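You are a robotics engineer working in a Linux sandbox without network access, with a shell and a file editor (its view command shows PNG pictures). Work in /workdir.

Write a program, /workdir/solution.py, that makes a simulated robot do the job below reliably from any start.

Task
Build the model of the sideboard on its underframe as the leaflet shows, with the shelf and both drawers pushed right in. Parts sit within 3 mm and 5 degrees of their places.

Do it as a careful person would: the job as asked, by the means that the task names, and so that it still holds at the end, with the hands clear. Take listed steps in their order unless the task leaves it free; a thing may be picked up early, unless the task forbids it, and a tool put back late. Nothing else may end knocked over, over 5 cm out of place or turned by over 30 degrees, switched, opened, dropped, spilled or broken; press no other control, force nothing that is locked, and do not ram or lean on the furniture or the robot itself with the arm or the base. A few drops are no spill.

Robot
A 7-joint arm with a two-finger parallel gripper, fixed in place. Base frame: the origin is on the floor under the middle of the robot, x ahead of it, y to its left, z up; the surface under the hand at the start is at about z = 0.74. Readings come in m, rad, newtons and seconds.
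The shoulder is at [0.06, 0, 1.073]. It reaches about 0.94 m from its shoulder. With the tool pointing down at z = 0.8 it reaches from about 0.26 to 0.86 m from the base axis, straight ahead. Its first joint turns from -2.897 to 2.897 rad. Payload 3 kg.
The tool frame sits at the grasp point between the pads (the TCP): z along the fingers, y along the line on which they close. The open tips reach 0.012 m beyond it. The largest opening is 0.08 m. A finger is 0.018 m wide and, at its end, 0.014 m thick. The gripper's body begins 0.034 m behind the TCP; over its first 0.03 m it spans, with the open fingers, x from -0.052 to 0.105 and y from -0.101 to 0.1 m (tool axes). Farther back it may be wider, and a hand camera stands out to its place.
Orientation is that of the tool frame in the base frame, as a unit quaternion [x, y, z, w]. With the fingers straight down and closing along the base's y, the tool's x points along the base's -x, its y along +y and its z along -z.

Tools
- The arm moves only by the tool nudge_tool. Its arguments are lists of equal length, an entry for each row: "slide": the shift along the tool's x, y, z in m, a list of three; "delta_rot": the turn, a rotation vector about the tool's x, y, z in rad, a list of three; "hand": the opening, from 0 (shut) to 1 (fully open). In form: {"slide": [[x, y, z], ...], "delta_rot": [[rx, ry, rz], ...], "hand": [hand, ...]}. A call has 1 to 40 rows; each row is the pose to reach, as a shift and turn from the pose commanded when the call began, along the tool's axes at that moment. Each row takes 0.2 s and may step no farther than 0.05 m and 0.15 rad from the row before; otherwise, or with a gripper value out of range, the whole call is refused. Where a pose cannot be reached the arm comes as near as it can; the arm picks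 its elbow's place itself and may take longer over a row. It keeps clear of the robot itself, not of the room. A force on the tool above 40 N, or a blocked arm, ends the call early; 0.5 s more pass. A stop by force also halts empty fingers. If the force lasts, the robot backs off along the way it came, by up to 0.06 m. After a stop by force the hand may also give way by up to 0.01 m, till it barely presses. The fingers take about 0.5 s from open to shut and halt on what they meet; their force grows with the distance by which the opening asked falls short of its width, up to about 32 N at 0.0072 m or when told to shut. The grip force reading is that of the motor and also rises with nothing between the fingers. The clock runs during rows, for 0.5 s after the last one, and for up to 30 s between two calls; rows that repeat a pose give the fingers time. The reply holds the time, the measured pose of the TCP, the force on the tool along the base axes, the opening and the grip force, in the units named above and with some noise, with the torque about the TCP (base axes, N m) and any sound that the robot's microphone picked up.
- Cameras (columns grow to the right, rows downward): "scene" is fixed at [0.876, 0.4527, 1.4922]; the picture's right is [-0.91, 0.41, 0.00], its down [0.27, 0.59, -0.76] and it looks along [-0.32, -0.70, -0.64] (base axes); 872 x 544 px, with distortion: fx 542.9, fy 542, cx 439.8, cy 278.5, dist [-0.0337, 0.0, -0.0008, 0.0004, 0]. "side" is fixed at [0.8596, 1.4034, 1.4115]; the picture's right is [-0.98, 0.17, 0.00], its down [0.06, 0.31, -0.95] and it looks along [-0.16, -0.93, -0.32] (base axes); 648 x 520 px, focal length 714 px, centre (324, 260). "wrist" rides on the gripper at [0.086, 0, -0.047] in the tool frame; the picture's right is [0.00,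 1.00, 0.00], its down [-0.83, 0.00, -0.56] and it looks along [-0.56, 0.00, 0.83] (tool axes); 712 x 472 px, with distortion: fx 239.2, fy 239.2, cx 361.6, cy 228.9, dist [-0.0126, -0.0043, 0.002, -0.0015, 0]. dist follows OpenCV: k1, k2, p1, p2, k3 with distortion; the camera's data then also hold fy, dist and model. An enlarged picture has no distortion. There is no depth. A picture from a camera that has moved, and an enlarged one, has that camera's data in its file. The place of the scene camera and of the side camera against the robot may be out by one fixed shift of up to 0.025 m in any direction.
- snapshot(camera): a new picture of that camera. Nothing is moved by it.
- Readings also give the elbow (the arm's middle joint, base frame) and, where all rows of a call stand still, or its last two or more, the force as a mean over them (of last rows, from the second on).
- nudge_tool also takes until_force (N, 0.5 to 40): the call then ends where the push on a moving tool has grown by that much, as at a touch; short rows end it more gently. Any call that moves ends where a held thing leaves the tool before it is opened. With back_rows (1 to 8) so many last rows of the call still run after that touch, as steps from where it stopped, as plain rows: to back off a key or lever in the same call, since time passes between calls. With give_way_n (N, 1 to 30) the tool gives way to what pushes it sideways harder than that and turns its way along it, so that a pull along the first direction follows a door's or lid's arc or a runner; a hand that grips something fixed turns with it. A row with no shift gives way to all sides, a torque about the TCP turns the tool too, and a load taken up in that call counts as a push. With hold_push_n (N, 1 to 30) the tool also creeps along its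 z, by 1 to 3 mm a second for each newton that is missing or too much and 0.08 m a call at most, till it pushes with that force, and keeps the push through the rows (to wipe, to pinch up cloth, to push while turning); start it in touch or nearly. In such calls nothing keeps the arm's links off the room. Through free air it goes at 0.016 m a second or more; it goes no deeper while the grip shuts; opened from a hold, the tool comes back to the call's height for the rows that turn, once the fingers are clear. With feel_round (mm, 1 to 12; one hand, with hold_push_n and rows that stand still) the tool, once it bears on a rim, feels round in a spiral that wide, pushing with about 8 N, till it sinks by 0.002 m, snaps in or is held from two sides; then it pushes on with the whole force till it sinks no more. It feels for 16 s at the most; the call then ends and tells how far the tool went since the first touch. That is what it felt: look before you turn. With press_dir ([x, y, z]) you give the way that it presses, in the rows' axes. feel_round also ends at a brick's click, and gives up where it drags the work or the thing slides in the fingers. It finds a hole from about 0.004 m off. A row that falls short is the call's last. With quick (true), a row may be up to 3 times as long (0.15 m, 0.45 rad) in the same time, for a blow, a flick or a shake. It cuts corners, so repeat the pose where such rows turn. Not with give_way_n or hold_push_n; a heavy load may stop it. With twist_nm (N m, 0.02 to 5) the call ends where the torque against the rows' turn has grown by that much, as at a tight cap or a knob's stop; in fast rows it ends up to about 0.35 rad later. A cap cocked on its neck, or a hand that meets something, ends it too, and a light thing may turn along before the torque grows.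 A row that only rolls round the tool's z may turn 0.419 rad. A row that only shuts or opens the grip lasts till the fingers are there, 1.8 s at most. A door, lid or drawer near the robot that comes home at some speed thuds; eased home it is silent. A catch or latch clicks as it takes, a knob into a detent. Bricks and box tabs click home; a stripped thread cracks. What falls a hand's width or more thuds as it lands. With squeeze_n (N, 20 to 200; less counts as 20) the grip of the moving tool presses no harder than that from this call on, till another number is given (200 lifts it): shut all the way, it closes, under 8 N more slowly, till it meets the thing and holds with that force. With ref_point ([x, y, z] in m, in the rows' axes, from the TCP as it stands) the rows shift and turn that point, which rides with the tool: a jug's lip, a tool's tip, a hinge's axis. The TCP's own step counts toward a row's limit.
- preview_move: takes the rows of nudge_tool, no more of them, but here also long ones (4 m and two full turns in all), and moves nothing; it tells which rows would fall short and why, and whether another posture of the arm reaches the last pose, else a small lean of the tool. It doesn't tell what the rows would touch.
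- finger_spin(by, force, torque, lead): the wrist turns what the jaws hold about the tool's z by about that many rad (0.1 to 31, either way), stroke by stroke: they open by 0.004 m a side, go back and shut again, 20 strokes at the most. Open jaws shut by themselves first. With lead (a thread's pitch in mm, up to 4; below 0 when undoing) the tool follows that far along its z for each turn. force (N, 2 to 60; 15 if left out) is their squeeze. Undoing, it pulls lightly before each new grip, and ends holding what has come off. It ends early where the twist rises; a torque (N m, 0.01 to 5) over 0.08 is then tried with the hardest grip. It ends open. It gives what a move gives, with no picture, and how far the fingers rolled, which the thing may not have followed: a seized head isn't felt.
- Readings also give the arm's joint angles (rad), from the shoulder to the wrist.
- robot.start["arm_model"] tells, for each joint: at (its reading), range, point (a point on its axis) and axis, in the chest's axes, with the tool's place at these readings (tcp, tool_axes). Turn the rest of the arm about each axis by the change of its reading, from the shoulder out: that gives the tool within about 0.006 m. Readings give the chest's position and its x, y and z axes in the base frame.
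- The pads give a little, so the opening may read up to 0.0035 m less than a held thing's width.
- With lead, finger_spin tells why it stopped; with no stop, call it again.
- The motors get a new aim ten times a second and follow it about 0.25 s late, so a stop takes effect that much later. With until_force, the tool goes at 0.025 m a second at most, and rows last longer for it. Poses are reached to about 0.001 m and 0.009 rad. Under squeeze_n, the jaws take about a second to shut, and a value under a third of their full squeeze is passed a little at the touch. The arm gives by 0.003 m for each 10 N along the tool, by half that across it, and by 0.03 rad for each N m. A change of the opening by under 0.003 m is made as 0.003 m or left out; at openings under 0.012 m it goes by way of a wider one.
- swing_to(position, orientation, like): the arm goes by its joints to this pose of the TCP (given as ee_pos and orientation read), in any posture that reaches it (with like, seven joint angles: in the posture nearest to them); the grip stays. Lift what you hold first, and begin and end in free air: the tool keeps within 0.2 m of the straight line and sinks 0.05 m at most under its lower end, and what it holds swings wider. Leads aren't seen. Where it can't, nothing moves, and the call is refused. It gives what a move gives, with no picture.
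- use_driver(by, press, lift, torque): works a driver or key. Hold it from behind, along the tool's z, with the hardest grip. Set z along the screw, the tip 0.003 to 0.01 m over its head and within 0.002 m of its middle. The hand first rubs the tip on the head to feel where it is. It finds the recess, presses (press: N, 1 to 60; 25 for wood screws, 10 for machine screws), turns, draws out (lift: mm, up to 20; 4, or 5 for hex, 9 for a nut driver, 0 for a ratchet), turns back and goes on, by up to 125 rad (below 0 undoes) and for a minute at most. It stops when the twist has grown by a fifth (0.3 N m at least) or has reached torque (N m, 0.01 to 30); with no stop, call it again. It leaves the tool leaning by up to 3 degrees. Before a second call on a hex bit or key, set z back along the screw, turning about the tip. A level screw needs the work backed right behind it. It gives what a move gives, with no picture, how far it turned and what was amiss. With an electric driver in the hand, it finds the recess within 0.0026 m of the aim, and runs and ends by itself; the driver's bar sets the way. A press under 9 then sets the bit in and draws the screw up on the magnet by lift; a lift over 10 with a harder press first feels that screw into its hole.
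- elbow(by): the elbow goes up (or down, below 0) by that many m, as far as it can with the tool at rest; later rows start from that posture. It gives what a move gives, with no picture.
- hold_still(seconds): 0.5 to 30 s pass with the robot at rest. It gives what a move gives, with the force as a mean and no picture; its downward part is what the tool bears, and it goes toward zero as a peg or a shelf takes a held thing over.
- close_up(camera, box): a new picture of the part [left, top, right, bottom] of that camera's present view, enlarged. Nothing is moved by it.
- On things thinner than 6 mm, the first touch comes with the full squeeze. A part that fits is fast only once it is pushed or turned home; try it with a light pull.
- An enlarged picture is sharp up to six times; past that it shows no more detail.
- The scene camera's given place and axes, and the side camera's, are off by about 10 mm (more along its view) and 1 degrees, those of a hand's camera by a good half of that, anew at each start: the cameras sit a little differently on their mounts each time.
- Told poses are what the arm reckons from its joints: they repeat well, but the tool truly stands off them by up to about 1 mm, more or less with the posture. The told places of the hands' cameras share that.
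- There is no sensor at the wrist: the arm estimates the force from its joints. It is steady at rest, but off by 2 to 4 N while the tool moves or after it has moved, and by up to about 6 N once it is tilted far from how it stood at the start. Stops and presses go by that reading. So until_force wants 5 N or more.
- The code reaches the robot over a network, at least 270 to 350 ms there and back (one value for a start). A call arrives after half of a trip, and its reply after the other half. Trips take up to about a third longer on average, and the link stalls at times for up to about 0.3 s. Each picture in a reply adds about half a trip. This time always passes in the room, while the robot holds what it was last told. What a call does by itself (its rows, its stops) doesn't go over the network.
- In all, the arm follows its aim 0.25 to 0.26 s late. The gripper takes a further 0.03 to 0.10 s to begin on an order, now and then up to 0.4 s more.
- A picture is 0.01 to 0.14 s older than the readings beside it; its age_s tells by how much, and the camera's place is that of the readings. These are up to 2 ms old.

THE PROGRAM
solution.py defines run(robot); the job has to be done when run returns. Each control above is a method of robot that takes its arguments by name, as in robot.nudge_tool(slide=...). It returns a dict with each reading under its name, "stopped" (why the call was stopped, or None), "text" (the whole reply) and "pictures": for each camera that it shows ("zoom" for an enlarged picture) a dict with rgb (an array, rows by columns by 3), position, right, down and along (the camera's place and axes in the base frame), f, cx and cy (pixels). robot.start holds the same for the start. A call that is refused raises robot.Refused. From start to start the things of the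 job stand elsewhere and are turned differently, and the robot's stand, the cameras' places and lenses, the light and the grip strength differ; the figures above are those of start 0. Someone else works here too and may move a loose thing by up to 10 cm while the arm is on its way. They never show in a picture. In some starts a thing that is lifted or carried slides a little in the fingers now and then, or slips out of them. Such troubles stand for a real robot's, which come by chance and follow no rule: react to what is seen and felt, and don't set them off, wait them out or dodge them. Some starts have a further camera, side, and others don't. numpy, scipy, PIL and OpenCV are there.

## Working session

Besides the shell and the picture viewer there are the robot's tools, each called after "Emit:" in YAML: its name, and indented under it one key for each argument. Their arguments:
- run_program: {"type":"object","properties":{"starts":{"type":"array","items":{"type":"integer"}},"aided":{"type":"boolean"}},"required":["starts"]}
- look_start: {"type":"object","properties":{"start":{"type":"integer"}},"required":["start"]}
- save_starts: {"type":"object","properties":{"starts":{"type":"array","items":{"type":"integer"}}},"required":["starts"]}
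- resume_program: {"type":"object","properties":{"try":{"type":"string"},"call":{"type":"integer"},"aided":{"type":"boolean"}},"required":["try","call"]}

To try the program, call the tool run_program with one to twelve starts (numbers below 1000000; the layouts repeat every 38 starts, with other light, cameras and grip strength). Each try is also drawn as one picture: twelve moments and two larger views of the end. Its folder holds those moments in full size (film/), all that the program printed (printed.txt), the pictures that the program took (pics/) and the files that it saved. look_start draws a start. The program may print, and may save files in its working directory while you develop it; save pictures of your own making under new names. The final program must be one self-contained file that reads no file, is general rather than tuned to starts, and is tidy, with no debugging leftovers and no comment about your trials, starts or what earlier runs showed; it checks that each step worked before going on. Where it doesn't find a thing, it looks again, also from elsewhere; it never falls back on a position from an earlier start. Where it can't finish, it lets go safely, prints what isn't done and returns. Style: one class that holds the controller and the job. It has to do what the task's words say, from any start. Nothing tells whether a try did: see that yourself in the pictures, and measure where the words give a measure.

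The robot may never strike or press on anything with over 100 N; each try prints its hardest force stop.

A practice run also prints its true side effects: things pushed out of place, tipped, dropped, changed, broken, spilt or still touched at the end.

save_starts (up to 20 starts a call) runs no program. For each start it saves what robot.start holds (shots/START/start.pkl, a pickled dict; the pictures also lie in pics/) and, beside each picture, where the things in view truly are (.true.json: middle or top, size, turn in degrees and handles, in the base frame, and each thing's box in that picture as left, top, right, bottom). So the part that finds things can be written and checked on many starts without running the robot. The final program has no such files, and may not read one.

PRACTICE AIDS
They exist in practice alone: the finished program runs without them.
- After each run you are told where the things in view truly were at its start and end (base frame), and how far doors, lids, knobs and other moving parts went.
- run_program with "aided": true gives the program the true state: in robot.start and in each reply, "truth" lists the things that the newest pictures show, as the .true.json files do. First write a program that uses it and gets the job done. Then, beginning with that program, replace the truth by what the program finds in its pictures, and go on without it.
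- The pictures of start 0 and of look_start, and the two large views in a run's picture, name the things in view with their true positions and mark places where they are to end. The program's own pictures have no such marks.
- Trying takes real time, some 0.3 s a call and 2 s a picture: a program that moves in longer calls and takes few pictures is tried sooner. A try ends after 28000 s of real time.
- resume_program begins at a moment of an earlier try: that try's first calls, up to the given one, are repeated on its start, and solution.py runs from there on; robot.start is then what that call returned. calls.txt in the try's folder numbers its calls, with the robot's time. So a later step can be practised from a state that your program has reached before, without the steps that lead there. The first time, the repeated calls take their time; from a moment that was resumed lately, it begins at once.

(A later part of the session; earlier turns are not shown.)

View /workdir/runs/005_start1/film.png

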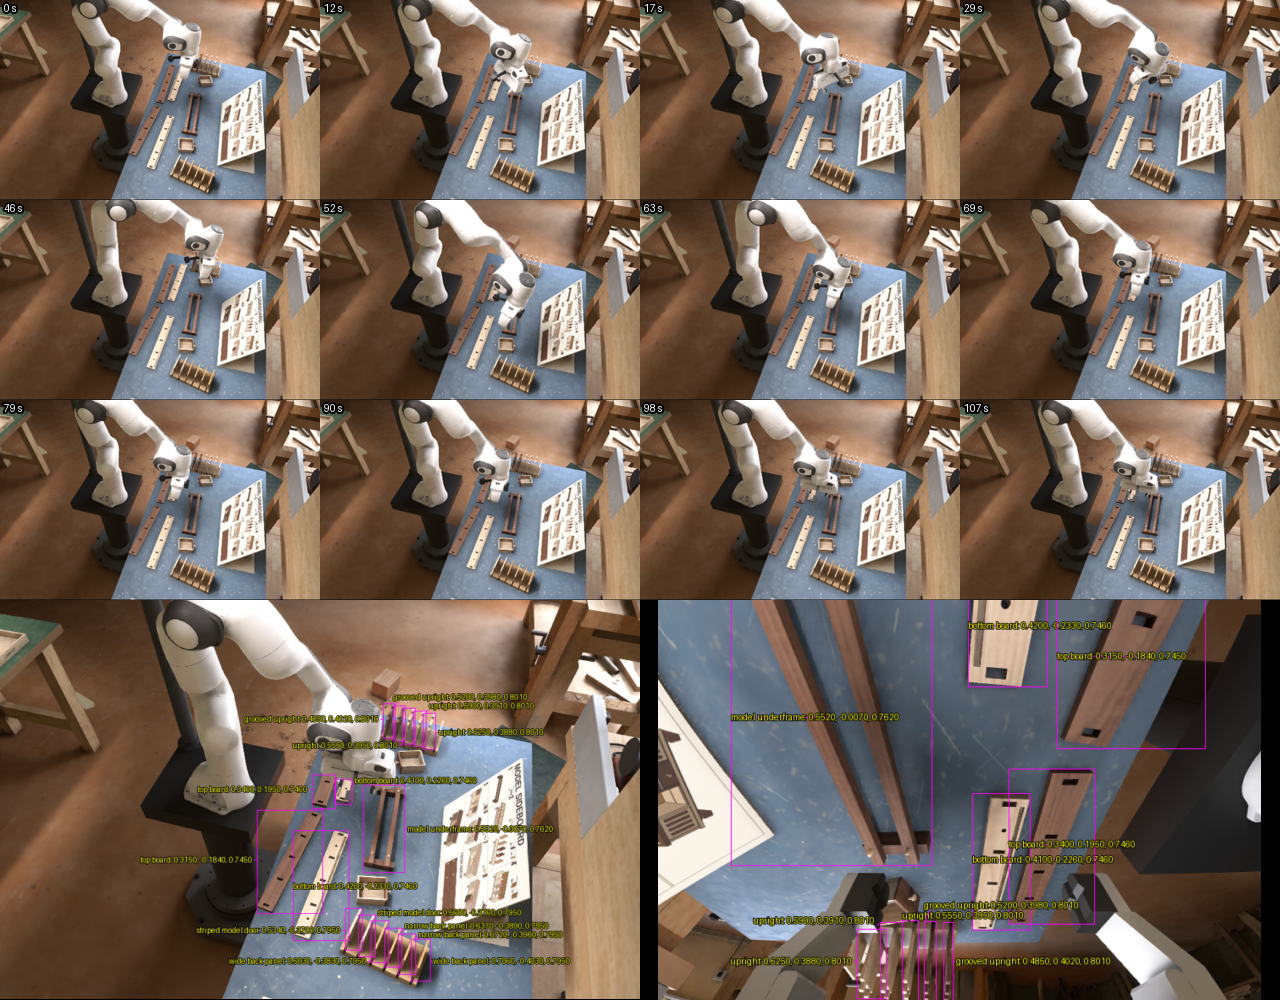

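```bash
cd /workdir; ls -la . src runs v | head -120; cat src/10_geom.py src/20_shapes.py src/30_vision.py
```

```text
.:
total 172
drwxr-xr-x  8 agent agent  4096 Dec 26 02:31 .
drwxr-xr-x 22 root  root   4096 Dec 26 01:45 ..
-rw-r--r--  1 agent agent 78164 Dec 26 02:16 calan.pkl
-rw-r--r--  1 agent agent  4126 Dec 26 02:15 calan.py
-rw-r--r--  1 agent agent  2009 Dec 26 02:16 calan2.py
-rw-r--r--  1 agent agent  4050 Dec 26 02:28 dim.py
-rw-r--r--  1 agent agent  2311 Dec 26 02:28 dim2.py
-rw-r--r--  1 agent agent  1820 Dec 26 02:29 dim3.py
-rw-r--r--  1 agent agent  1886 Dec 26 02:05 lib0.py
-rw-r--r--  1 agent agent  3284 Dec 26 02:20 main0.py
-rw-r--r--  1 agent agent   755 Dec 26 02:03 mont.py
drwxr-xr-x  2 agent agent  4096 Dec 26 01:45 pics
-rw-r--r--  1 agent agent   982 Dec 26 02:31 reach.py
drwxr-xr-x  7 agent agent  4096 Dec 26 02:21 runs
drwxr-xr-x 40 agent agent  4096 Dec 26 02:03 shots
-rw-r--r--  1 agent agent  5170 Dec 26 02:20 solution.py
drwxr-xr-x  2 agent agent  4096 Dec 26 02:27 src
-rw-r--r--  1 agent agent   976 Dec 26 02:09 st.py
drwxr-xr-x  3 agent agent  4096 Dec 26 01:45 start0
-rw-r--r--  1 agent agent   510 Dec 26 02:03 tr.py
-rw-r--r--  1 agent agent   224 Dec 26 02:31 truth.py
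drwxr-xr-x  2 agent agent  4096 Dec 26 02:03 v

runs:
total 28
drwxr-xr-x 7 agent agent 4096 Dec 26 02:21 .
drwxr-xr-x 8 agent agent 4096 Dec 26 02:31 ..
drwxr-xr-x 4 agent agent 4096 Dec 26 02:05 003_start2
drwxr-xr-x 4 agent agent 4096 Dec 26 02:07 004_start1
drwxr-xr-x 4 agent agent 4096 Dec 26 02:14 005_start1
drwxr-xr-x 4 agent agent 4096 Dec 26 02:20 006_start1
drwxr-xr-x 4 agent agent 4096 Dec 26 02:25 007_start1

src:
total 24
drwxr-xr-x 2 agent agent 4096 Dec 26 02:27 .
drwxr-xr-x 8 agent agent 4096 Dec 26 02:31 ..
-rw-r--r-- 1 agent agent 1148 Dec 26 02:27 10_geom.py
-rw-r--r-- 1 agent agent 3148 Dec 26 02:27 20_shapes.py
-rw-r--r-- 1 agent agent 7250 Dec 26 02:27 30_vision.py

v:
total 4684
drwxr-xr-x 2 agent agent    4096 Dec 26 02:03 .
drwxr-xr-x 8 agent agent    4096 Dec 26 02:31 ..
-rw-r--r-- 1 agent agent 2351390 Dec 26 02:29 a.png
-rw-r--r-- 1 agent agent 2430375 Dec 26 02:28 b.png
import itertools
from types import SimpleNamespace

import cv2
import numpy as np
from scipy.optimize import least_squares
from scipy.spatial.transform import Rotation

MM = 0.001
EYE = np.eye(4)


# ---------------------------------------------------------------- poses (4 x 4 matrices)

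def pose(position=(0, 0, 0), turn=(0, 0, 0)):
    """A pose from a position and a rotation vector or matrix."""
    turn = np.asarray(turn, float)
    result = np.eye(4)
    result[:3, :3] = turn if turn.ndim == 2 else Rotation.from_rotvec(turn).as_matrix()
    result[:3, 3] = position
    return result


def flat(x, y, z=0.0, yaw=0.0):
    return pose((x, y, z), (0, 0, yaw))


def inv(a):
    return pose(-a[:3, :3].T @ a[:3, 3], a[:3, :3].T)


def apply(a, points):
    return np.asarray(points, float) @ a[:3, :3].T + a[:3, 3]


def shifted(a, by):
    return pose(a[:3, 3] + by, a[:3, :3])


def rotvec(a):
    return Rotation.from_matrix(a[:3, :3]).as_rotvec()


def yaw_of(a):
    return np.arctan2(a[1, 0], a[0, 0])


def wrap(angle):
    return (angle + np.pi) % (2 * np.pi) - np.pi


def norm(v, axis=-1):
    return np.linalg.norm(v, axis=axis)


# ---------------------------------------------------------------- shapes of the kit (mm)

EDGE_CONTRAST = 0.07
PIXEL_NOISE = 1.0


def box(x, y, z):
    """A box from its spans in mm; a single number is a span about zero."""
    spans = [(-s / 2, s / 2) if np.isscalar(s) else sorted(s) for s in (x, y, z)]
    return np.array(spans, float).T * MM


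def about(middle, size):
    return middle - size / 2, middle + size / 2


def make_shape(solids, cuts=(), rings=()):
    """Points on the edges of a solid made of boxes, and boxes that fill it."""
    ticks = [np.unique(np.round([b[:, k] for b in list(solids) + list(cuts)], 6)) for k in range(3)]
    middles = np.stack(np.meshgrid(*[(t[1:] + t[:-1]) / 2 for t in ticks], indexing="ij"), -1)
    full = np.zeros(middles.shape[:3], bool)
    for boxes, value in ((solids, True), (cuts, False)):
        for low, high in boxes:
            full[((middles > low) & (middles < high)).all(-1)] = value
    padded = np.pad(full, 1)
    points, along, outward, weight = [], [], [], []
    for axis in range(3):
        a, b = (axis + 1) % 3, (axis + 2) % 3
        cells = padded.transpose(a, b, axis).astype(int)
        for i, j in np.ndindex(len(ticks[a]), len(ticks[b])):
            around = cells[i:i + 2, j:j + 2].reshape(4, -1)
            sides = np.array([[1, 1, -1, -1], [1, -1, 1, -1]]) @ around * (around.sum(0) % 2)
            begin = 0
            for side, run in itertools.groupby(map(tuple, sides.T)):
                end = begin + len(list(run))
                if any(side):
                    low, high = ticks[axis][begin - 1], ticks[axis][end - 1]
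                    length = (high - low) / MM
                    count = int(np.ceil(length / (2.0 if length < 30 else 4.0)))
                    inset = min(1.3, length / 2) * MM
                    for value in np.linspace(low + inset, high - inset, count):
                        points.append(np.roll([value, ticks[a][i], ticks[b][j]], axis))
                        along.append(np.eye(3)[axis])
                        outward.append(np.roll([0, *side], axis))
                        weight.append(1.0 if around[:, begin].sum() == 1 else 0.4)
                begin = end
    for x, y, z, radius in rings:
        for angle in np.linspace(0, 2 * np.pi, 10, endpoint=False):
            c, s = np.cos(angle), np.sin(angle)
            points.append(np.array([x + radius * c, y + radius * s, z]) * MM)
            along.append([-s, c, 0])
            outward.append([0, 0, 1])
            weight.append(1.0)
    boxes = []
    while full.any():
        low = np.argwhere(full)[0]
        high = low + 1
        for axis in range(3):
            while high[axis] < full.shape[axis] and full[tuple(map(slice, low, high + np.eye(3, dtype=int)[axis]))].all():
                high[axis] += 1
        full[tuple(map(slice, low, high))] = False
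        boxes.append([[ticks[k][corner[k]] for k in range(3)] for corner in (low, high)])
    return SimpleNamespace(points=np.array(points), along=np.array(along, float), weight=np.array(weight),
                           outward=np.array(outward, float), boxes=np.array(boxes))


# ---------------------------------------------------------------- pictures

def project(view, points):
    """Pixels of base-frame points; points behind the camera land far outside."""
    local = (points - view.pose[:3, 3]) @ view.pose[:3, :3]
    depth = np.maximum(local[..., 2], 1e-3)
    x, y = local[..., 0] / depth, local[..., 1] / depth
    r2 = x * x + y * y
    k1, k2, p1, p2 = view.dist[:4]
    gain = np.where(r2 < 3.6, 1 + k1 * r2 + k2 * r2 * r2, 50.0)
    u = x * gain + 2 * p1 * x * y + p2 * (r2 + 2 * x * x)
    v = y * gain + p1 * (r2 + 2 * y * y) + 2 * p2 * x * y
    return np.stack([view.fx * u + view.cx, view.fy * v + view.cy], -1)


def in_picture(view, pixels, margin=3):
    rows, cols = view.image.shape[:2]
    return ((pixels[..., 0] > margin) & (pixels[..., 0] < cols - 1 - margin)
            & (pixels[..., 1] > margin) & (pixels[..., 1] < rows - 1 - margin))


def sample(image, pixels):
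    grid = pixels.reshape(len(pixels), -1, 2).astype(np.float32)
    values = cv2.remap(image, grid, None, cv2.INTER_LINEAR, borderMode=cv2.BORDER_REPLICATE)
    return values.reshape(pixels.shape[:-1] + image.shape[2:])


def hidden(eye, points, solids, margin=0.0):
    """Which points do the solids, pairs of pose and boxes, hide from the eye?"""
    result = np.zeros(len(points), bool)
    for where, boxes in solids:
        origin = (eye - where[:3, 3]) @ where[:3, :3]
        rays = (points - eye) @ where[:3, :3]
        rays[np.abs(rays) < 1e-9] = 1e-9
        grown = boxes + np.array([[-margin], [margin]])
        hull = np.array([[grown[:, 0].min(0), grown[:, 1].max(0)]])
        chosen = np.flatnonzero(~result)
        for group in (hull, grown):
            t = (group[None] - origin) / rays[chosen, None, None]
            enter, leave = t.min(2).max(2), t.max(2).min(2)
            chosen = chosen[((enter < leave) & (enter < 1) & (leave > 0)).any(1)]
        result[chosen] = True
    return result


def visible_edges(view, shape, where, others):
    """The edge points of a shape that this view shows."""
    points = apply(where, shape.points)
    index = np.flatnonzero(in_picture(view, project(view, points)))
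    eye = view.pose[:3, 3]
    lifted = apply(where, shape.points[index] + 0.1 * MM * shape.outward[index])
    index = index[~hidden(eye, lifted, [(where, shape.boxes)])]
    index = index[~hidden(eye, points[index], view.hand)]
    return index[~hidden(eye, points[index], others, -0.2 * MM)]


def edge_profiles(view, shape, where, index, reach, taps):
    """Edge strength across each edge point, and how its pixel offset follows the pose.

    The pose changes by a shift and a turn along the shape's own axes.
    """
    points, along = shape.points[index], shape.along[index]
    probes = np.stack([points, points + MM * along] + [points + MM * e for e in np.eye(3)])
    pixels = project(view, apply(where, probes))
    tangent = pixels[1] - pixels[0]
    normal = tangent[:, ::-1] * (1, -1) / (norm(tangent)[:, None] + 1e-9)
    slope = np.einsum("knj,nj->nk", pixels[2:] - pixels[0], normal) / MM
    jacobian = np.hstack([slope, np.cross(points, slope)])
    step = np.maximum(reach(jacobian) / taps, 0.6)
    across = np.arange(-taps - 2, taps + 3)[None, None, :, None] * (step[:, None] * normal)[:, None, None]
    lengthwise = np.linspace(-0.8, 0.8, 5)[None, :, None, None] * tangent[:, None, None]
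    colour = sample(view.image, pixels[0][:, None, None] + lengthwise + across).mean(1)
    level = cv2.blur(colour.mean(2), (7, 1))[:, 1:-1]
    strength = norm(colour[:, 2:] - colour[:, :-2]) / (level + 25)
    strength *= (norm(tangent) > 0.35 * norm(slope) * MM)[:, None]
    return strength, jacobian, step


def edge_peaks(strength):
    """Clearness (0 to 1) and exact place of each peak of the profiles."""
    left, mid, right = strength[:, :-2], strength[:, 1:-1], strength[:, 2:]
    peak = (mid > left) & (mid >= right)
    clear = peak * mid ** 2 / (mid ** 2 + EDGE_CONTRAST ** 2)
    place = np.where(peak, 0.5 * (right - left) / np.maximum(2 * mid - left - right, 1e-9), 0)
    return clear, place + np.arange(mid.shape[1]) - mid.shape[1] // 2


def search_pose(views, shape, where, others, ranges, cells=6):
    """The pose on a grid of the given half ranges whose edges the pictures support best."""
    ranges = np.asarray(ranges, float)
    axes = [np.linspace(-r, r, 2 * cells + 1) if r else [0.0] for r in ranges]
    grid = np.array(list(itertools.product(*axes)))
    score = np.zeros(len(grid))
    taps = 4 * cells
    for view in views:
        index = visible_edges(view, shape, where, others)
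        index = index[::1 + len(index) // 400]
        if not len(index):
            continue
        strength, jacobian, step = edge_profiles(view, shape, where, index, lambda j: np.abs(j) @ ranges, taps)
        clear = edge_peaks(strength)[0].astype(np.float32)
        clear = cv2.GaussianBlur(cv2.dilate(clear, np.ones((1, 3))), (5, 1), 1.0)
        place = np.rint((jacobian / step[:, None]) @ grid.T).astype(int) + taps
        score += shape.weight[index] @ np.take_along_axis(clear, np.clip(place, 0, 2 * taps), 1)
    score *= 1 - 0.01 * ((grid / np.maximum(ranges, 1e-9)) ** 2).sum(1)
    best = grid[np.argmax(score)]
    return where @ pose(best[:3], best[3:])


def fit_pose(views, shape, where, others, spread, expected=None):
    """Refine a pose till the shape's edges lie on those in the pictures.

    spread is how far each freedom is likely to be from the expected pose. The result tells
    the pose, the share of edges that were met and the uncertainty left in each freedom.
    """
    spread = np.maximum(spread, 1e-7)
    expected = where if expected is None else expected
    seen = [(view, visible_edges(view, shape, where, others)) for view in views]
    seen = [(view, index) for view, index in seen if len(index)]
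    result = SimpleNamespace(pose=where, support=0.0, count=0, doubt=spread)
    if not seen:
        return result
    weight = np.concatenate([shape.weight[index] for _, index in seen])
    for width in (3.0, 2.0, 1.3, 1.0):
        parts = [edge_profiles(view, shape, where, index, lambda j: np.full(len(j), 7.0), 7) for view, index in seen]
        strength, jacobian, _ = (np.concatenate(p) for p in zip(*parts))
        clear, place = edge_peaks(strength)
        off = inv(expected) @ where
        off = np.r_[off[:3, 3], rotvec(off)]
        change = np.zeros(6)
        rows = np.arange(len(clear))
        for _ in range(4):
            miss = place - (jacobian @ change)[:, None]
            trust = clear * np.exp(-0.5 * (miss / width) ** 2)
            pick = trust.argmax(1)
            trust = trust[rows, pick] * weight / PIXEL_NOISE ** 2
            normal = (jacobian.T * trust) @ jacobian + np.diag(spread ** -2.0)
            change = np.linalg.solve(normal, jacobian.T @ (trust * place[rows, pick]) - off / spread ** 2)
        where = where @ pose(change[:3], change[3:])
    met = clear[rows, pick] * (np.abs(miss[rows, pick]) < 1.2)
    result.pose, result.count = where, len(met)
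    result.support = float(met @ weight / weight.sum())
    result.doubt = np.sqrt(np.diag(np.linalg.inv(normal)))
    result.detail = (seen, place[rows, pick], jacobian, trust)  #DEV
    return result
```

```bash
cd /workdir; cat lib0.py main0.py truth.py mont.py reach.py; cat calan2.py
```

```text
import numpy as np, cv2, time, pickle
from scipy.spatial.transform import Rotation as Rot
def down(yaw):
    """tool pointing down with tool x along yaw"""
    c,s=np.cos(yaw),np.sin(yaw)
    return np.array([[c,s,0],[s,-c,0],[0,0,-1.]])
class A:
    def __init__(s,robot):
        s.r=robot; s.last=robot.start; s.p=np.array(robot.start['ee_pos']); s.R=Rot.from_quat(robot.start['orientation']).as_matrix(); s.hand=1.0
    def meas(s): return np.array(s.last['ee_pos']),Rot.from_quat(s.last['orientation']).as_matrix()
    def move(s,p,R=None,hand=None,step=0.04,astep=0.12,**kw):
        R=s.R if R is None else R
        if hand is not None: s.hand=hand
        p=np.array(p,float)
        while True:
            d=s.R.T@(p-s.p); rv=Rot.from_matrix(s.R.T@R).as_rotvec()
            n=max(1,int(np.ceil(max(np.linalg.norm(d)/step,np.linalg.norm(rv)/astep))))
            m=min(n,40)
            t=time.time()
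            s.last=s.r.nudge_tool(slide=[(d*(i+1)/n).tolist() for i in range(m)],delta_rot=[(rv*(i+1)/n).tolist() for i in range(m)],hand=[s.hand]*m,**kw)
            s.p=s.p+s.R@(d*m/n); s.R=s.R@Rot.from_rotvec(rv*m/n).as_matrix()
            mp,mR=s.meas()
            print('move',np.round(s.p,4),'err',np.round((mp-s.p)*1000,1),np.round(Rot.from_matrix(mR@s.R.T).as_rotvec()*1000,1),s.last['stopped'],'t',s.last['time'],'F',s.last['force'],'real %.1f'%(time.time()-t),list(s.last.get('pictures',{})))
            if s.last['stopped']:
                print(s.last['text']); s.p,s.R=mp,mR; break
            if m==n: break
        return s.last
    def look(s,target,dist,yaw,pitch=0.0):
        """put the wrist camera so that it looks at target; tool tilted about its y by pitch"""
        R=down(yaw)@Rot.from_rotvec([0,pitch,0]).as_matrix()
        al=R@np.array([-0.56,0,0.83]); cam=np.array(target)-al*dist
        return s.move(cam-R@np.array([0.086,0,-0.047]),R)
def run(robot):
    np.set_printoptions(suppress=True,linewidth=200)
    a=A(robot); data={}
    def shot(name,zoom=3,c=(361,229)):
        w,h=356/zoom,236/zoom
        r=robot.snapshot(camera='wrist') if zoom==1 else robot.close_up(camera='wrist',box=[int(c[0]-w),int(c[1]-h),int(c[0]+w),int(c[1]+h)])
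        data[name]=list(r['pictures'].values())[0]
    def ext(name,cam,P,size):
        pic=robot.start['pictures'][cam]
        d=np.array(P)-pic['position']; u=pic['f']*d@pic['right']/(d@pic['along'])+pic['cx']; v=pic['f']*d@pic['down']/(d@pic['along'])+pic['cy']
        w=pic['f']*size/(d@pic['along'])
        data[name]=robot.close_up(camera=cam,box=[int(u-w),int(v-w*.7),int(u+w),int(v+w*.7)])['pictures']['zoom']
    def view(name,t,dist,yaw=0,pitch=0.59,zoom=3):
        a.look(t,dist,np.pi+yaw,pitch); shot(name,zoom)
    view('bb1',[0.414,0.34,0.751],0.17); view('bb2',[0.41,0.226,0.751],0.17); view('bb3',[0.406,0.11,0.751],0.17)
    view('bb4',[0.406,0.11,0.751],0.19,0,0.0)
    view('tb1',[0.34,0.08,0.751],0.16); view('tb2',[0.34,0.195,0.751],0.16); view('tb3',[0.34,0.31,0.751],0.17)
    a.move(a.p+[0,0,0.1])
    view('uf1',[0.547,0.11,0.775],0.17,0,0.3); view('uf2',[0.558,-0.12,0.775],0.17,0,0.3)
    view('uf3',[0.558,-0.12,0.77],0.2,0,-0.1); view('uf4',[0.558,-0.12,0.77],0.22,1.3,-0.1)
    a.move(a.p+[0,0,0.05])
    view('dr1',[0.575,-0.25,0.77],0.2,0,0.3); view('dr2',[0.58,0.27,0.77],0.2,0,0.3); view('dr3',[0.58,0.27,0.76],0.24,0,-0.1)
    a.move(a.p+[0,0,0.1])
    view('ur1',[0.485,0.402,0.80],0.26,0,-0.3); view('ur2',[0.52,0.398,0.85],0.17,0,0.5);view('ur3',[0.63,0.39,0.83],0.2,0,0.3)
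    view('ur4',[0.60,0.36,0.78],0.3,1.5,-0.15); view('ur5',[0.51,0.36,0.78],0.3,1.5,-0.15)
    a.move([0.45,0.1,1.0],down(np.pi))
    view('pr1',[0.534,-0.37,0.79],0.26,0,-0.3); view('pr2',[0.57,-0.376,0.84],0.17,0,0.5);view('pr3',[0.67,-0.396,0.84],0.18,0,0.3)
    view('pr4',[0.67,-0.36,0.78],0.3,-1.7,-0.15); view('pr5',[0.57,-0.34,0.78],0.3,-1.7,-0.15)
    # lift an upright
    R=down(np.radians(174+90)); a.move([0.45,0,1.0],R); a.move([0.485,0.402,0.92],R,hand=0.3); shot('up_pre',1)
    a.move([0.485,0.402,0.832],step=0.02); a.move(a.p,hand=0); print(a.last['text']); shot('up_in',1)
    a.move([0.485,0.402,0.93],step=0.02); print(a.last['text']); shot('up_held',1); shot('up_heldz',2,(361,280))
    a.move([0.45,0.0,0.95],down(np.pi))
    ext('up_scene','scene',a.p-[0,0,0.03],0.09); ext('up_side','side',a.p-[0,0,0.03],0.09)
    a.move(a.p,down(2*np.pi-0.01))
    ext('up_side2','side',a.p-[0,0,0.03],0.09)
    a.move([0.485,0.402,0.93],R); a.move([0.485,0.402,0.834],step=0.01,until_force=8); a.move(a.p,hand=0.3); a.move(a.p+[0,0,0.1])
    # lift a top board
    R=down(np.radians(270)); a.move([0.34,0.195,0.9],R,hand=0.85); a.move([0.34,0.195,0.754],step=0.02); shot('tb_pre',1); a.move(a.p,hand=0); print(a.last['text'])
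    a.move([0.34,0.195,0.85]); shot('tb_held',1)
    a.move([0.45,0.0,1.05])
    pic=robot.start['pictures']['side']; print(pic['position'],robot.start['pictures']['scene']['position'])
    R2=down(np.pi); a.move(a.p,R2); s=np.sign(pic['position'][1])
    a.move(a.p,Rot.from_rotvec([s*1.6,0,0]).as_matrix()@R2)
    ext('tb_under','side',a.p,0.2); ext('tb_under2','scene',a.p,0.2)
    pickle.dump(data,open('meas.pkl','wb'))
import json,glob,numpy as np
def truth(s):
    th={}
    for f in glob.glob(f'shots/{s%38}/pics/*.true.json'):
        for t in json.load(open(f))['things']: th[(t['name'],tuple(t['centre']))]=t
    return list(th.values())
import sys,cv2,numpy as np
def mont(files,cols,out,scale=1.0,labels=None):
    ims=[cv2.imread(f) if isinstance(f,str) else f for f in files]
    ims=[cv2.resize(i,None,fx=scale,fy=scale,interpolation=cv2.INTER_AREA if scale<1 else cv2.INTER_CUBIC) for i in ims]
    h=max(i.shape[0] for i in ims);w=max(i.shape[1] for i in ims)
    rows=(len(ims)+cols-1)//cols
    M=np.zeros((rows*h,cols*w,3),np.uint8)
    for k,i in enumerate(ims):
        r,c=divmod(k,cols);M[r*h:r*h+i.shape[0],c*w:c*w+i.shape[1]]=i
        if labels: cv2.putText(M,str(labels[k]),(c*w+5,r*h+22),0,0.7,(0,255,255),2)
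    cv2.imwrite(out,M)
if __name__=='__main__':
    mont(sys.argv[4:],int(sys.argv[2]),sys.argv[1],float(sys.argv[3]),[f.split('/')[-1][:12] for f in sys.argv[4:]])
from truth import *
def need(p,n,z):
    # wrist distance from shoulder for in-plane leans; n = plate normal (horizontal)
    out=[]
    t=np.array([-n[1],n[0],0]); d=np.array([p[0]-0.06,p[1],z-1.073])
    if t@d<0:t=-t
    for lean in (0,15,30,45):
        a=np.radians(lean); ax=np.sin(a)*t+[0,0,-np.cos(a)]
        w=d-0.207*ax; h=w@ax; rad=np.sqrt(w@w-h*h)-0.088
        out.append(round(float(np.hypot(h,rad))-0.7194,3))
    return out
for s in range(38):
    T=truth(s); o=''
    for key in (('upright',),('panel','door')):
        L=sorted([t for t in T if any(k in t['name'] for k in key)],key=lambda t:np.hypot(*t['centre'][:2]))
        u=np.array(L[-1]['centre'])-L[0]['centre']; u/=np.linalg.norm(u); b=np.degrees(np.arctan2(u[1],u[0]))
        p=L[-1]['centre']; rel=(b-np.degrees(np.arctan2(p[1],p[0]-.06))+180)%360-180
        o+=' '+''.join(t['name'][0] for t in L)+f" yaw{[int((t['yaw']-b+181)%360-1) for t in L[:2]]} rel{rel:4.0f} {need(p,u,0.83)}"
    print(s,o)
import re,sys
src=open('calan.py').read().split('def solve')[0]; exec(src)
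obs,x,_=pickle.load(open('calan.pkl','rb'))
am=pickle.load(open('shots/1/start.pkl','rb'))['arm_model']
def fk(q):
    R=np.eye(3);t=np.zeros(3);ax=[];pt=[]
    for a,p,dq in zip(am['axis'],am['point'],np.array(q)-am['at']):
        a=np.array(a)/np.linalg.norm(a);p=np.array(p); ax.append(R@a);pt.append(R@p+t+[0,0,1.073])
        Rj=Rot.from_rotvec(a*dq).as_matrix(); t=t+R@(p-Rj@p); R=R@Rj
    return R@am['tcp']+t+[0,0,1.073],R@np.array(am['tool_axes']).T,np.array(ax),np.array(pt)
F=[fk(d['read']['joint angles']) for d in D]
print('fk err',np.array([f[0]-d['read']['ee_pos'] for f,d in zip(F,D)])[::3]*1e3)
k=obs[:,0].astype(int); j=obs[:,1].astype(int); n=np.bincount(k)
ray=np.c_[cv2.undistortPointsIter(obs[:,None,2:].copy(),C[0].K,C[0].d,None,None,(3,50,1e-10))[:,0],np.ones(len(k))]
R0=np.array([c.R0 for c in C]); p0=np.array([c.p0 for c in C])
J=np.array([np.c_[np.cross(f[2],c.p0-f[3]),f[2]] for f,c in zip(F,C)])
def run(mode,npar,w):
    def ee(x):
        if mode=='free': return x[7:].reshape(-1,6)
        if mode=='pos': return np.c_[x[7:].reshape(-1,3),np.zeros((len(C),3))]
        if mode=='joint': return np.einsum('i,nij->nj',x[7:],J)
        return np.zeros((len(C),6))
    def f(x):
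        e=ee(x)
        R=Rot.from_rotvec(e[:,3:]).as_matrix()@R0@Rot.from_rotvec(x[3:6]).as_matrix(); p=p0+R0@x[:3]+e[:,:3]
        d=np.einsum('nij,nj->ni',R[j],ray); P=p[j]+d*((x[6]-p[j,2])/d[:,2])[:,None]
        M=np.stack([np.bincount(k,P[:,a])/n for a in (0,1)],1)
        return np.r_[((P[:,:2]-M[k])*1e3*0.3/(p[j,2:]-x[6])).ravel(),x[7:]*1e3*w]
    r=least_squares(f,np.r_[x,np.zeros(npar)],loss='soft_l1',f_scale=0.3,x_scale=1e-3); print(mode,'med',np.median(abs(r.fun[:2*len(k)])),'x',r.x[:7]*1e3)
    if mode=='joint': print(r.x[7:]*1e3)
    return ee(r.x)
run('none',0,0); e1=run('joint',7,0.1); e2=run('pos',3*len(C),0.15); e3=run('free',6*len(C),0.15)
for a,b,c in zip(e1,e2,e3): print(a*1e3,b[:3]*1e3,c*1e3)
```

View /workdir/start0/pics/000_scene.png

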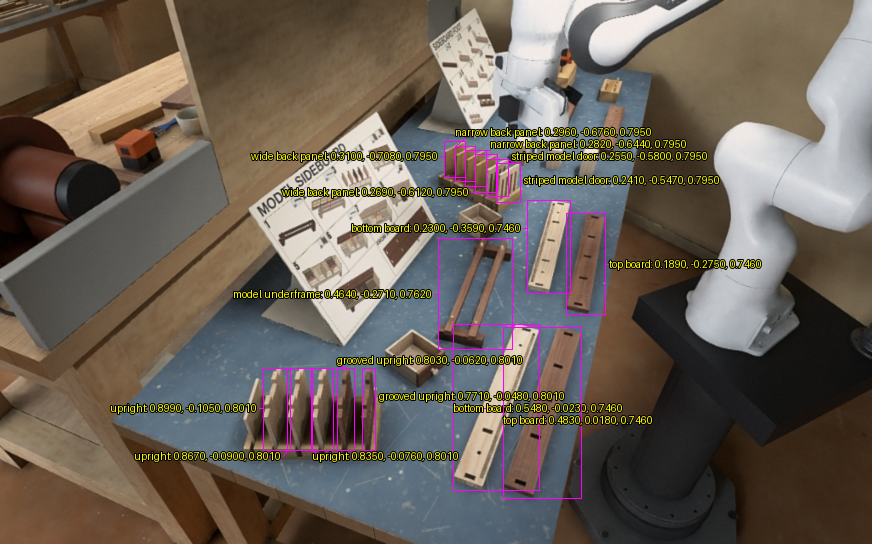

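```bash
cd /workdir; ls pics runs/*/pics | head -150; cat start0/pics/000_wrist.true.json 2>/dev/null | head -50; cat shots/0/pics/*scene.true.json | head -c 1800; python3 -c "
import pickle
d=pickle.load(open('shots/0/start.pkl','rb'))
print(d.keys()); print(d['arm_model']); print(d['text'])"
```

```text
pics:

runs/003_start2/pics:
000_scene.json
000_scene.png
000_side.json
000_side.png
000_wrist.json
000_wrist.png
001_zoom.json
001_zoom.png
002_zoom.json
002_zoom.png
003_zoom.json
003_zoom.png
004_zoom.json
004_zoom.png
005_zoom.json
005_zoom.png
006_zoom.json
006_zoom.png

runs/004_start1/pics:
000_scene.json
000_scene.png
000_side.json
000_side.png
000_wrist.json
000_wrist.png
003_wrist.json
003_wrist.png
004_zoom.json
004_zoom.png
007_wrist.json
007_wrist.png
008_zoom.json
008_zoom.png
012_wrist.json
012_wrist.png
013_zoom.json
013_zoom.png
015_wrist.json
015_wrist.png
016_zoom.json
016_zoom.png
019_wrist.json
019_wrist.png
020_zoom.json
020_zoom.png
022_wrist.json
022_wrist.png
023_zoom.json
023_zoom.png
026_wrist.json
026_wrist.png
027_zoom.json
027_zoom.png
029_wrist.json
029_wrist.png
030_zoom.json
030_zoom.png

runs/005_start1/pics:
000_scene.json
000_scene.png
000_side.json
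000_side.png
000_wrist.json
000_wrist.png
002_wrist.json
002_wrist.png
004_wrist.json
004_wrist.png
007_wrist.json
007_wrist.png
009_wrist.json
009_wrist.png
012_wrist.json
012_wrist.png
014_wrist.json
014_wrist.png
017_wrist.json
017_wrist.png
019_wrist.json
019_wrist.png
022_wrist.json
022_wrist.png
025_wrist.json
025_wrist.png
027_wrist.json
027_wrist.png
029_wrist.json
029_wrist.png
032_wrist.json
032_wrist.png
034_wrist.json
034_wrist.png
036_wrist.json
036_wrist.png
039_wrist.json
039_wrist.png
041_wrist.json
041_wrist.png
044_wrist.json
044_wrist.png
046_wrist.json
046_wrist.png
048_wrist.json
048_wrist.png
051_wrist.json
051_wrist.png
053_wrist.json
053_wrist.png
056_wrist.json
056_wrist.png
058_wrist.json
058_wrist.png
090_zoom.json
090_zoom.png
093_zoom.json
093_zoom.png
095_zoom.json
095_zoom.png
098_zoom.json
098_zoom.png

runs/006_start1/pics:
000_scene.json
000_scene.png
000_side.json
000_side.png
000_wrist.json
000_wrist.png

runs/007_start1/pics:
000_scene.json
000_scene.png
000_side.json
000_side.png
000_wrist.json
000_wrist.png
002_zoom.json
002_zoom.png
004_zoom.json
004_zoom.png
007_zoom.json
007_zoom.png
009_zoom.json
009_zoom.png
012_zoom.json
{"time_s": 0.0, "things": [{"name": "model underframe", "centre": [0.464, -0.271, 0.762], "size": [0.3, 0.084, 0.044], "yaw": 49.0, "tilt": 0, "foot_top_z": [0.74, 0.784], "box": [438, 238, 512, 349]}, {"name": "bottom board", "centre": [0.548, -0.023, 0.746], "size": [0.342, 0.045, 0.011], "yaw": -136.0, "tilt": 0, "foot_top_z": [0.74, 0.751], "box": [453, 324, 539, 490]}, {"name": "top board", "centre": [0.483, 0.018, 0.746], "size": [0.348, 0.045, 0.011], "yaw": -137.0, "tilt": 0, "foot_top_z": [0.74, 0.751], "box": [503, 327, 581, 498]}, {"name": "bottom board", "centre": [0.23, -0.359, 0.746], "size": [0.342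, 0.045, 0.011], "yaw": 48.0, "tilt": 0, "foot_top_z": [0.74, 0.751], "box": [527, 200, 570, 293]}, {"name": "top board", "centre": [0.189, -0.275, 0.746], "size": [0.348, 0.045, 0.011], "yaw": -132.0, "tilt": 0, "foot_top_z": [0.74, 0.751], "box": [566, 213, 605, 314]}, {"name": "upright", "centre": [0.835, -0.076, 0.801], "size": [0.007, 0.09, 0.107], "yaw": 156.0, "tilt": 0, "foot_top_z": [0.748, 0.855], "box": [312, 368, 333, 450]}, {"name": "upright", "centre": [0.867, -0.09, 0.801], "size": [0.007, 0.09, 0.107], "yaw": 156.0, "tilt": 0, "foot_top_z": [0.748, 0.855], "box": [287, 368, 311, 450]}, {"name": "grooved upright", "centre": [0.771, -0.048, 0.801], "size": [0.007, 0.09, 0.107], "yaw": 156.0, "tilt": 0, "foot_top_z": [0.748, 0.855], "box": [362, 368, 375, 450]}, {"name": "grooved upright", "centre": [0.803, -0.062, 0.801], "size": [0.007, 0.09, 0.107], "yaw": 156.0, "tilt": 0, "foot_top_z": [0.748, 0.855], "box": [337, 368, 354, 450]}, {"name": "upright", "centre": [0.899, -0.105, 0.801], "size": [0.007, 0.09, 0.107], "yaw": 156.0, "tilt": 0, "foot_top_z": [0.748, 0.855], "box": [263, 368, 290, 450]}, {"name": "wide back panel", "centre": [0.269, -0dict_keys(['stopped', 'text', 'time', 'ee_pos', 'orientation', 'force', 'torque', 'gripper_width', 'finger_force', 'joint angles', 'elbow', 'chest position', 'chest axes', 'pictures', 'arm_model'])
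{'at': [0.21049, -0.52011, -1.00374, 2.43055, -0.49969, 1.06797, -0.46967], 'range': [[-2.86234, 2.86234], [-1.72788, 1.72788], [-2.86234, 2.86234], [0.10472, 3.03687], [-2.86234, 2.86234], [-0.57596, 3.12414], [-3.64774, 2.07694]], 'point': [[0.06, 0.0, 0.0], [0.06, 0.0, 0.0], [-0.0936, -0.0328, 0.2742], [-0.0414, -0.0928, 0.2962], [0.2717, -0.296, 0.174], [0.2717, -0.296, 0.174], [0.3501, -0.3357, 0.0669]], 'axis': [[0.0, 0.0, 1.0], [-0.209, 0.9779, 0.0], [-0.486, -0.1039, 0.8678], [0.6035, 0.6783, 0.4192], [0.7808, -0.396, -0.4833], [0.4522, 0.8919, -0.0003], [-0.0016, 0.0005, -1.0]], 'slides': [False, False, False, False, False, False, False], 'tcp': [0.3499, -0.3357, -0.0331], 'tool_axes': [[-1.0, -0.0005, 0.0016], [-0.0005, 1.0, 0.0005], [-0.0016, 0.0005, -1.0]]}
time: 0.0
ee_pos: [0.35, -0.3357, 1.0399]
orientation: [0.0, 1.0, 0.0, -0.001]
force: [0.0, 0.0, 0.0]
torque: [0.0, 0.0, 0.0]
gripper_width: 0.0801
finger_force: 0.0
joint angles: [0.211, -0.52, -1.004, 2.431, -0.499, 1.068, -0.469]
elbow: [-0.0407, -0.0931, 1.369]
chest position: [0.0001, 0.0, 1.0731]
chest axes: [[1.0, 0.0, 0.0], [0.0, 1.0, 0.0], [0.0, 0.0, 1.0]]
```

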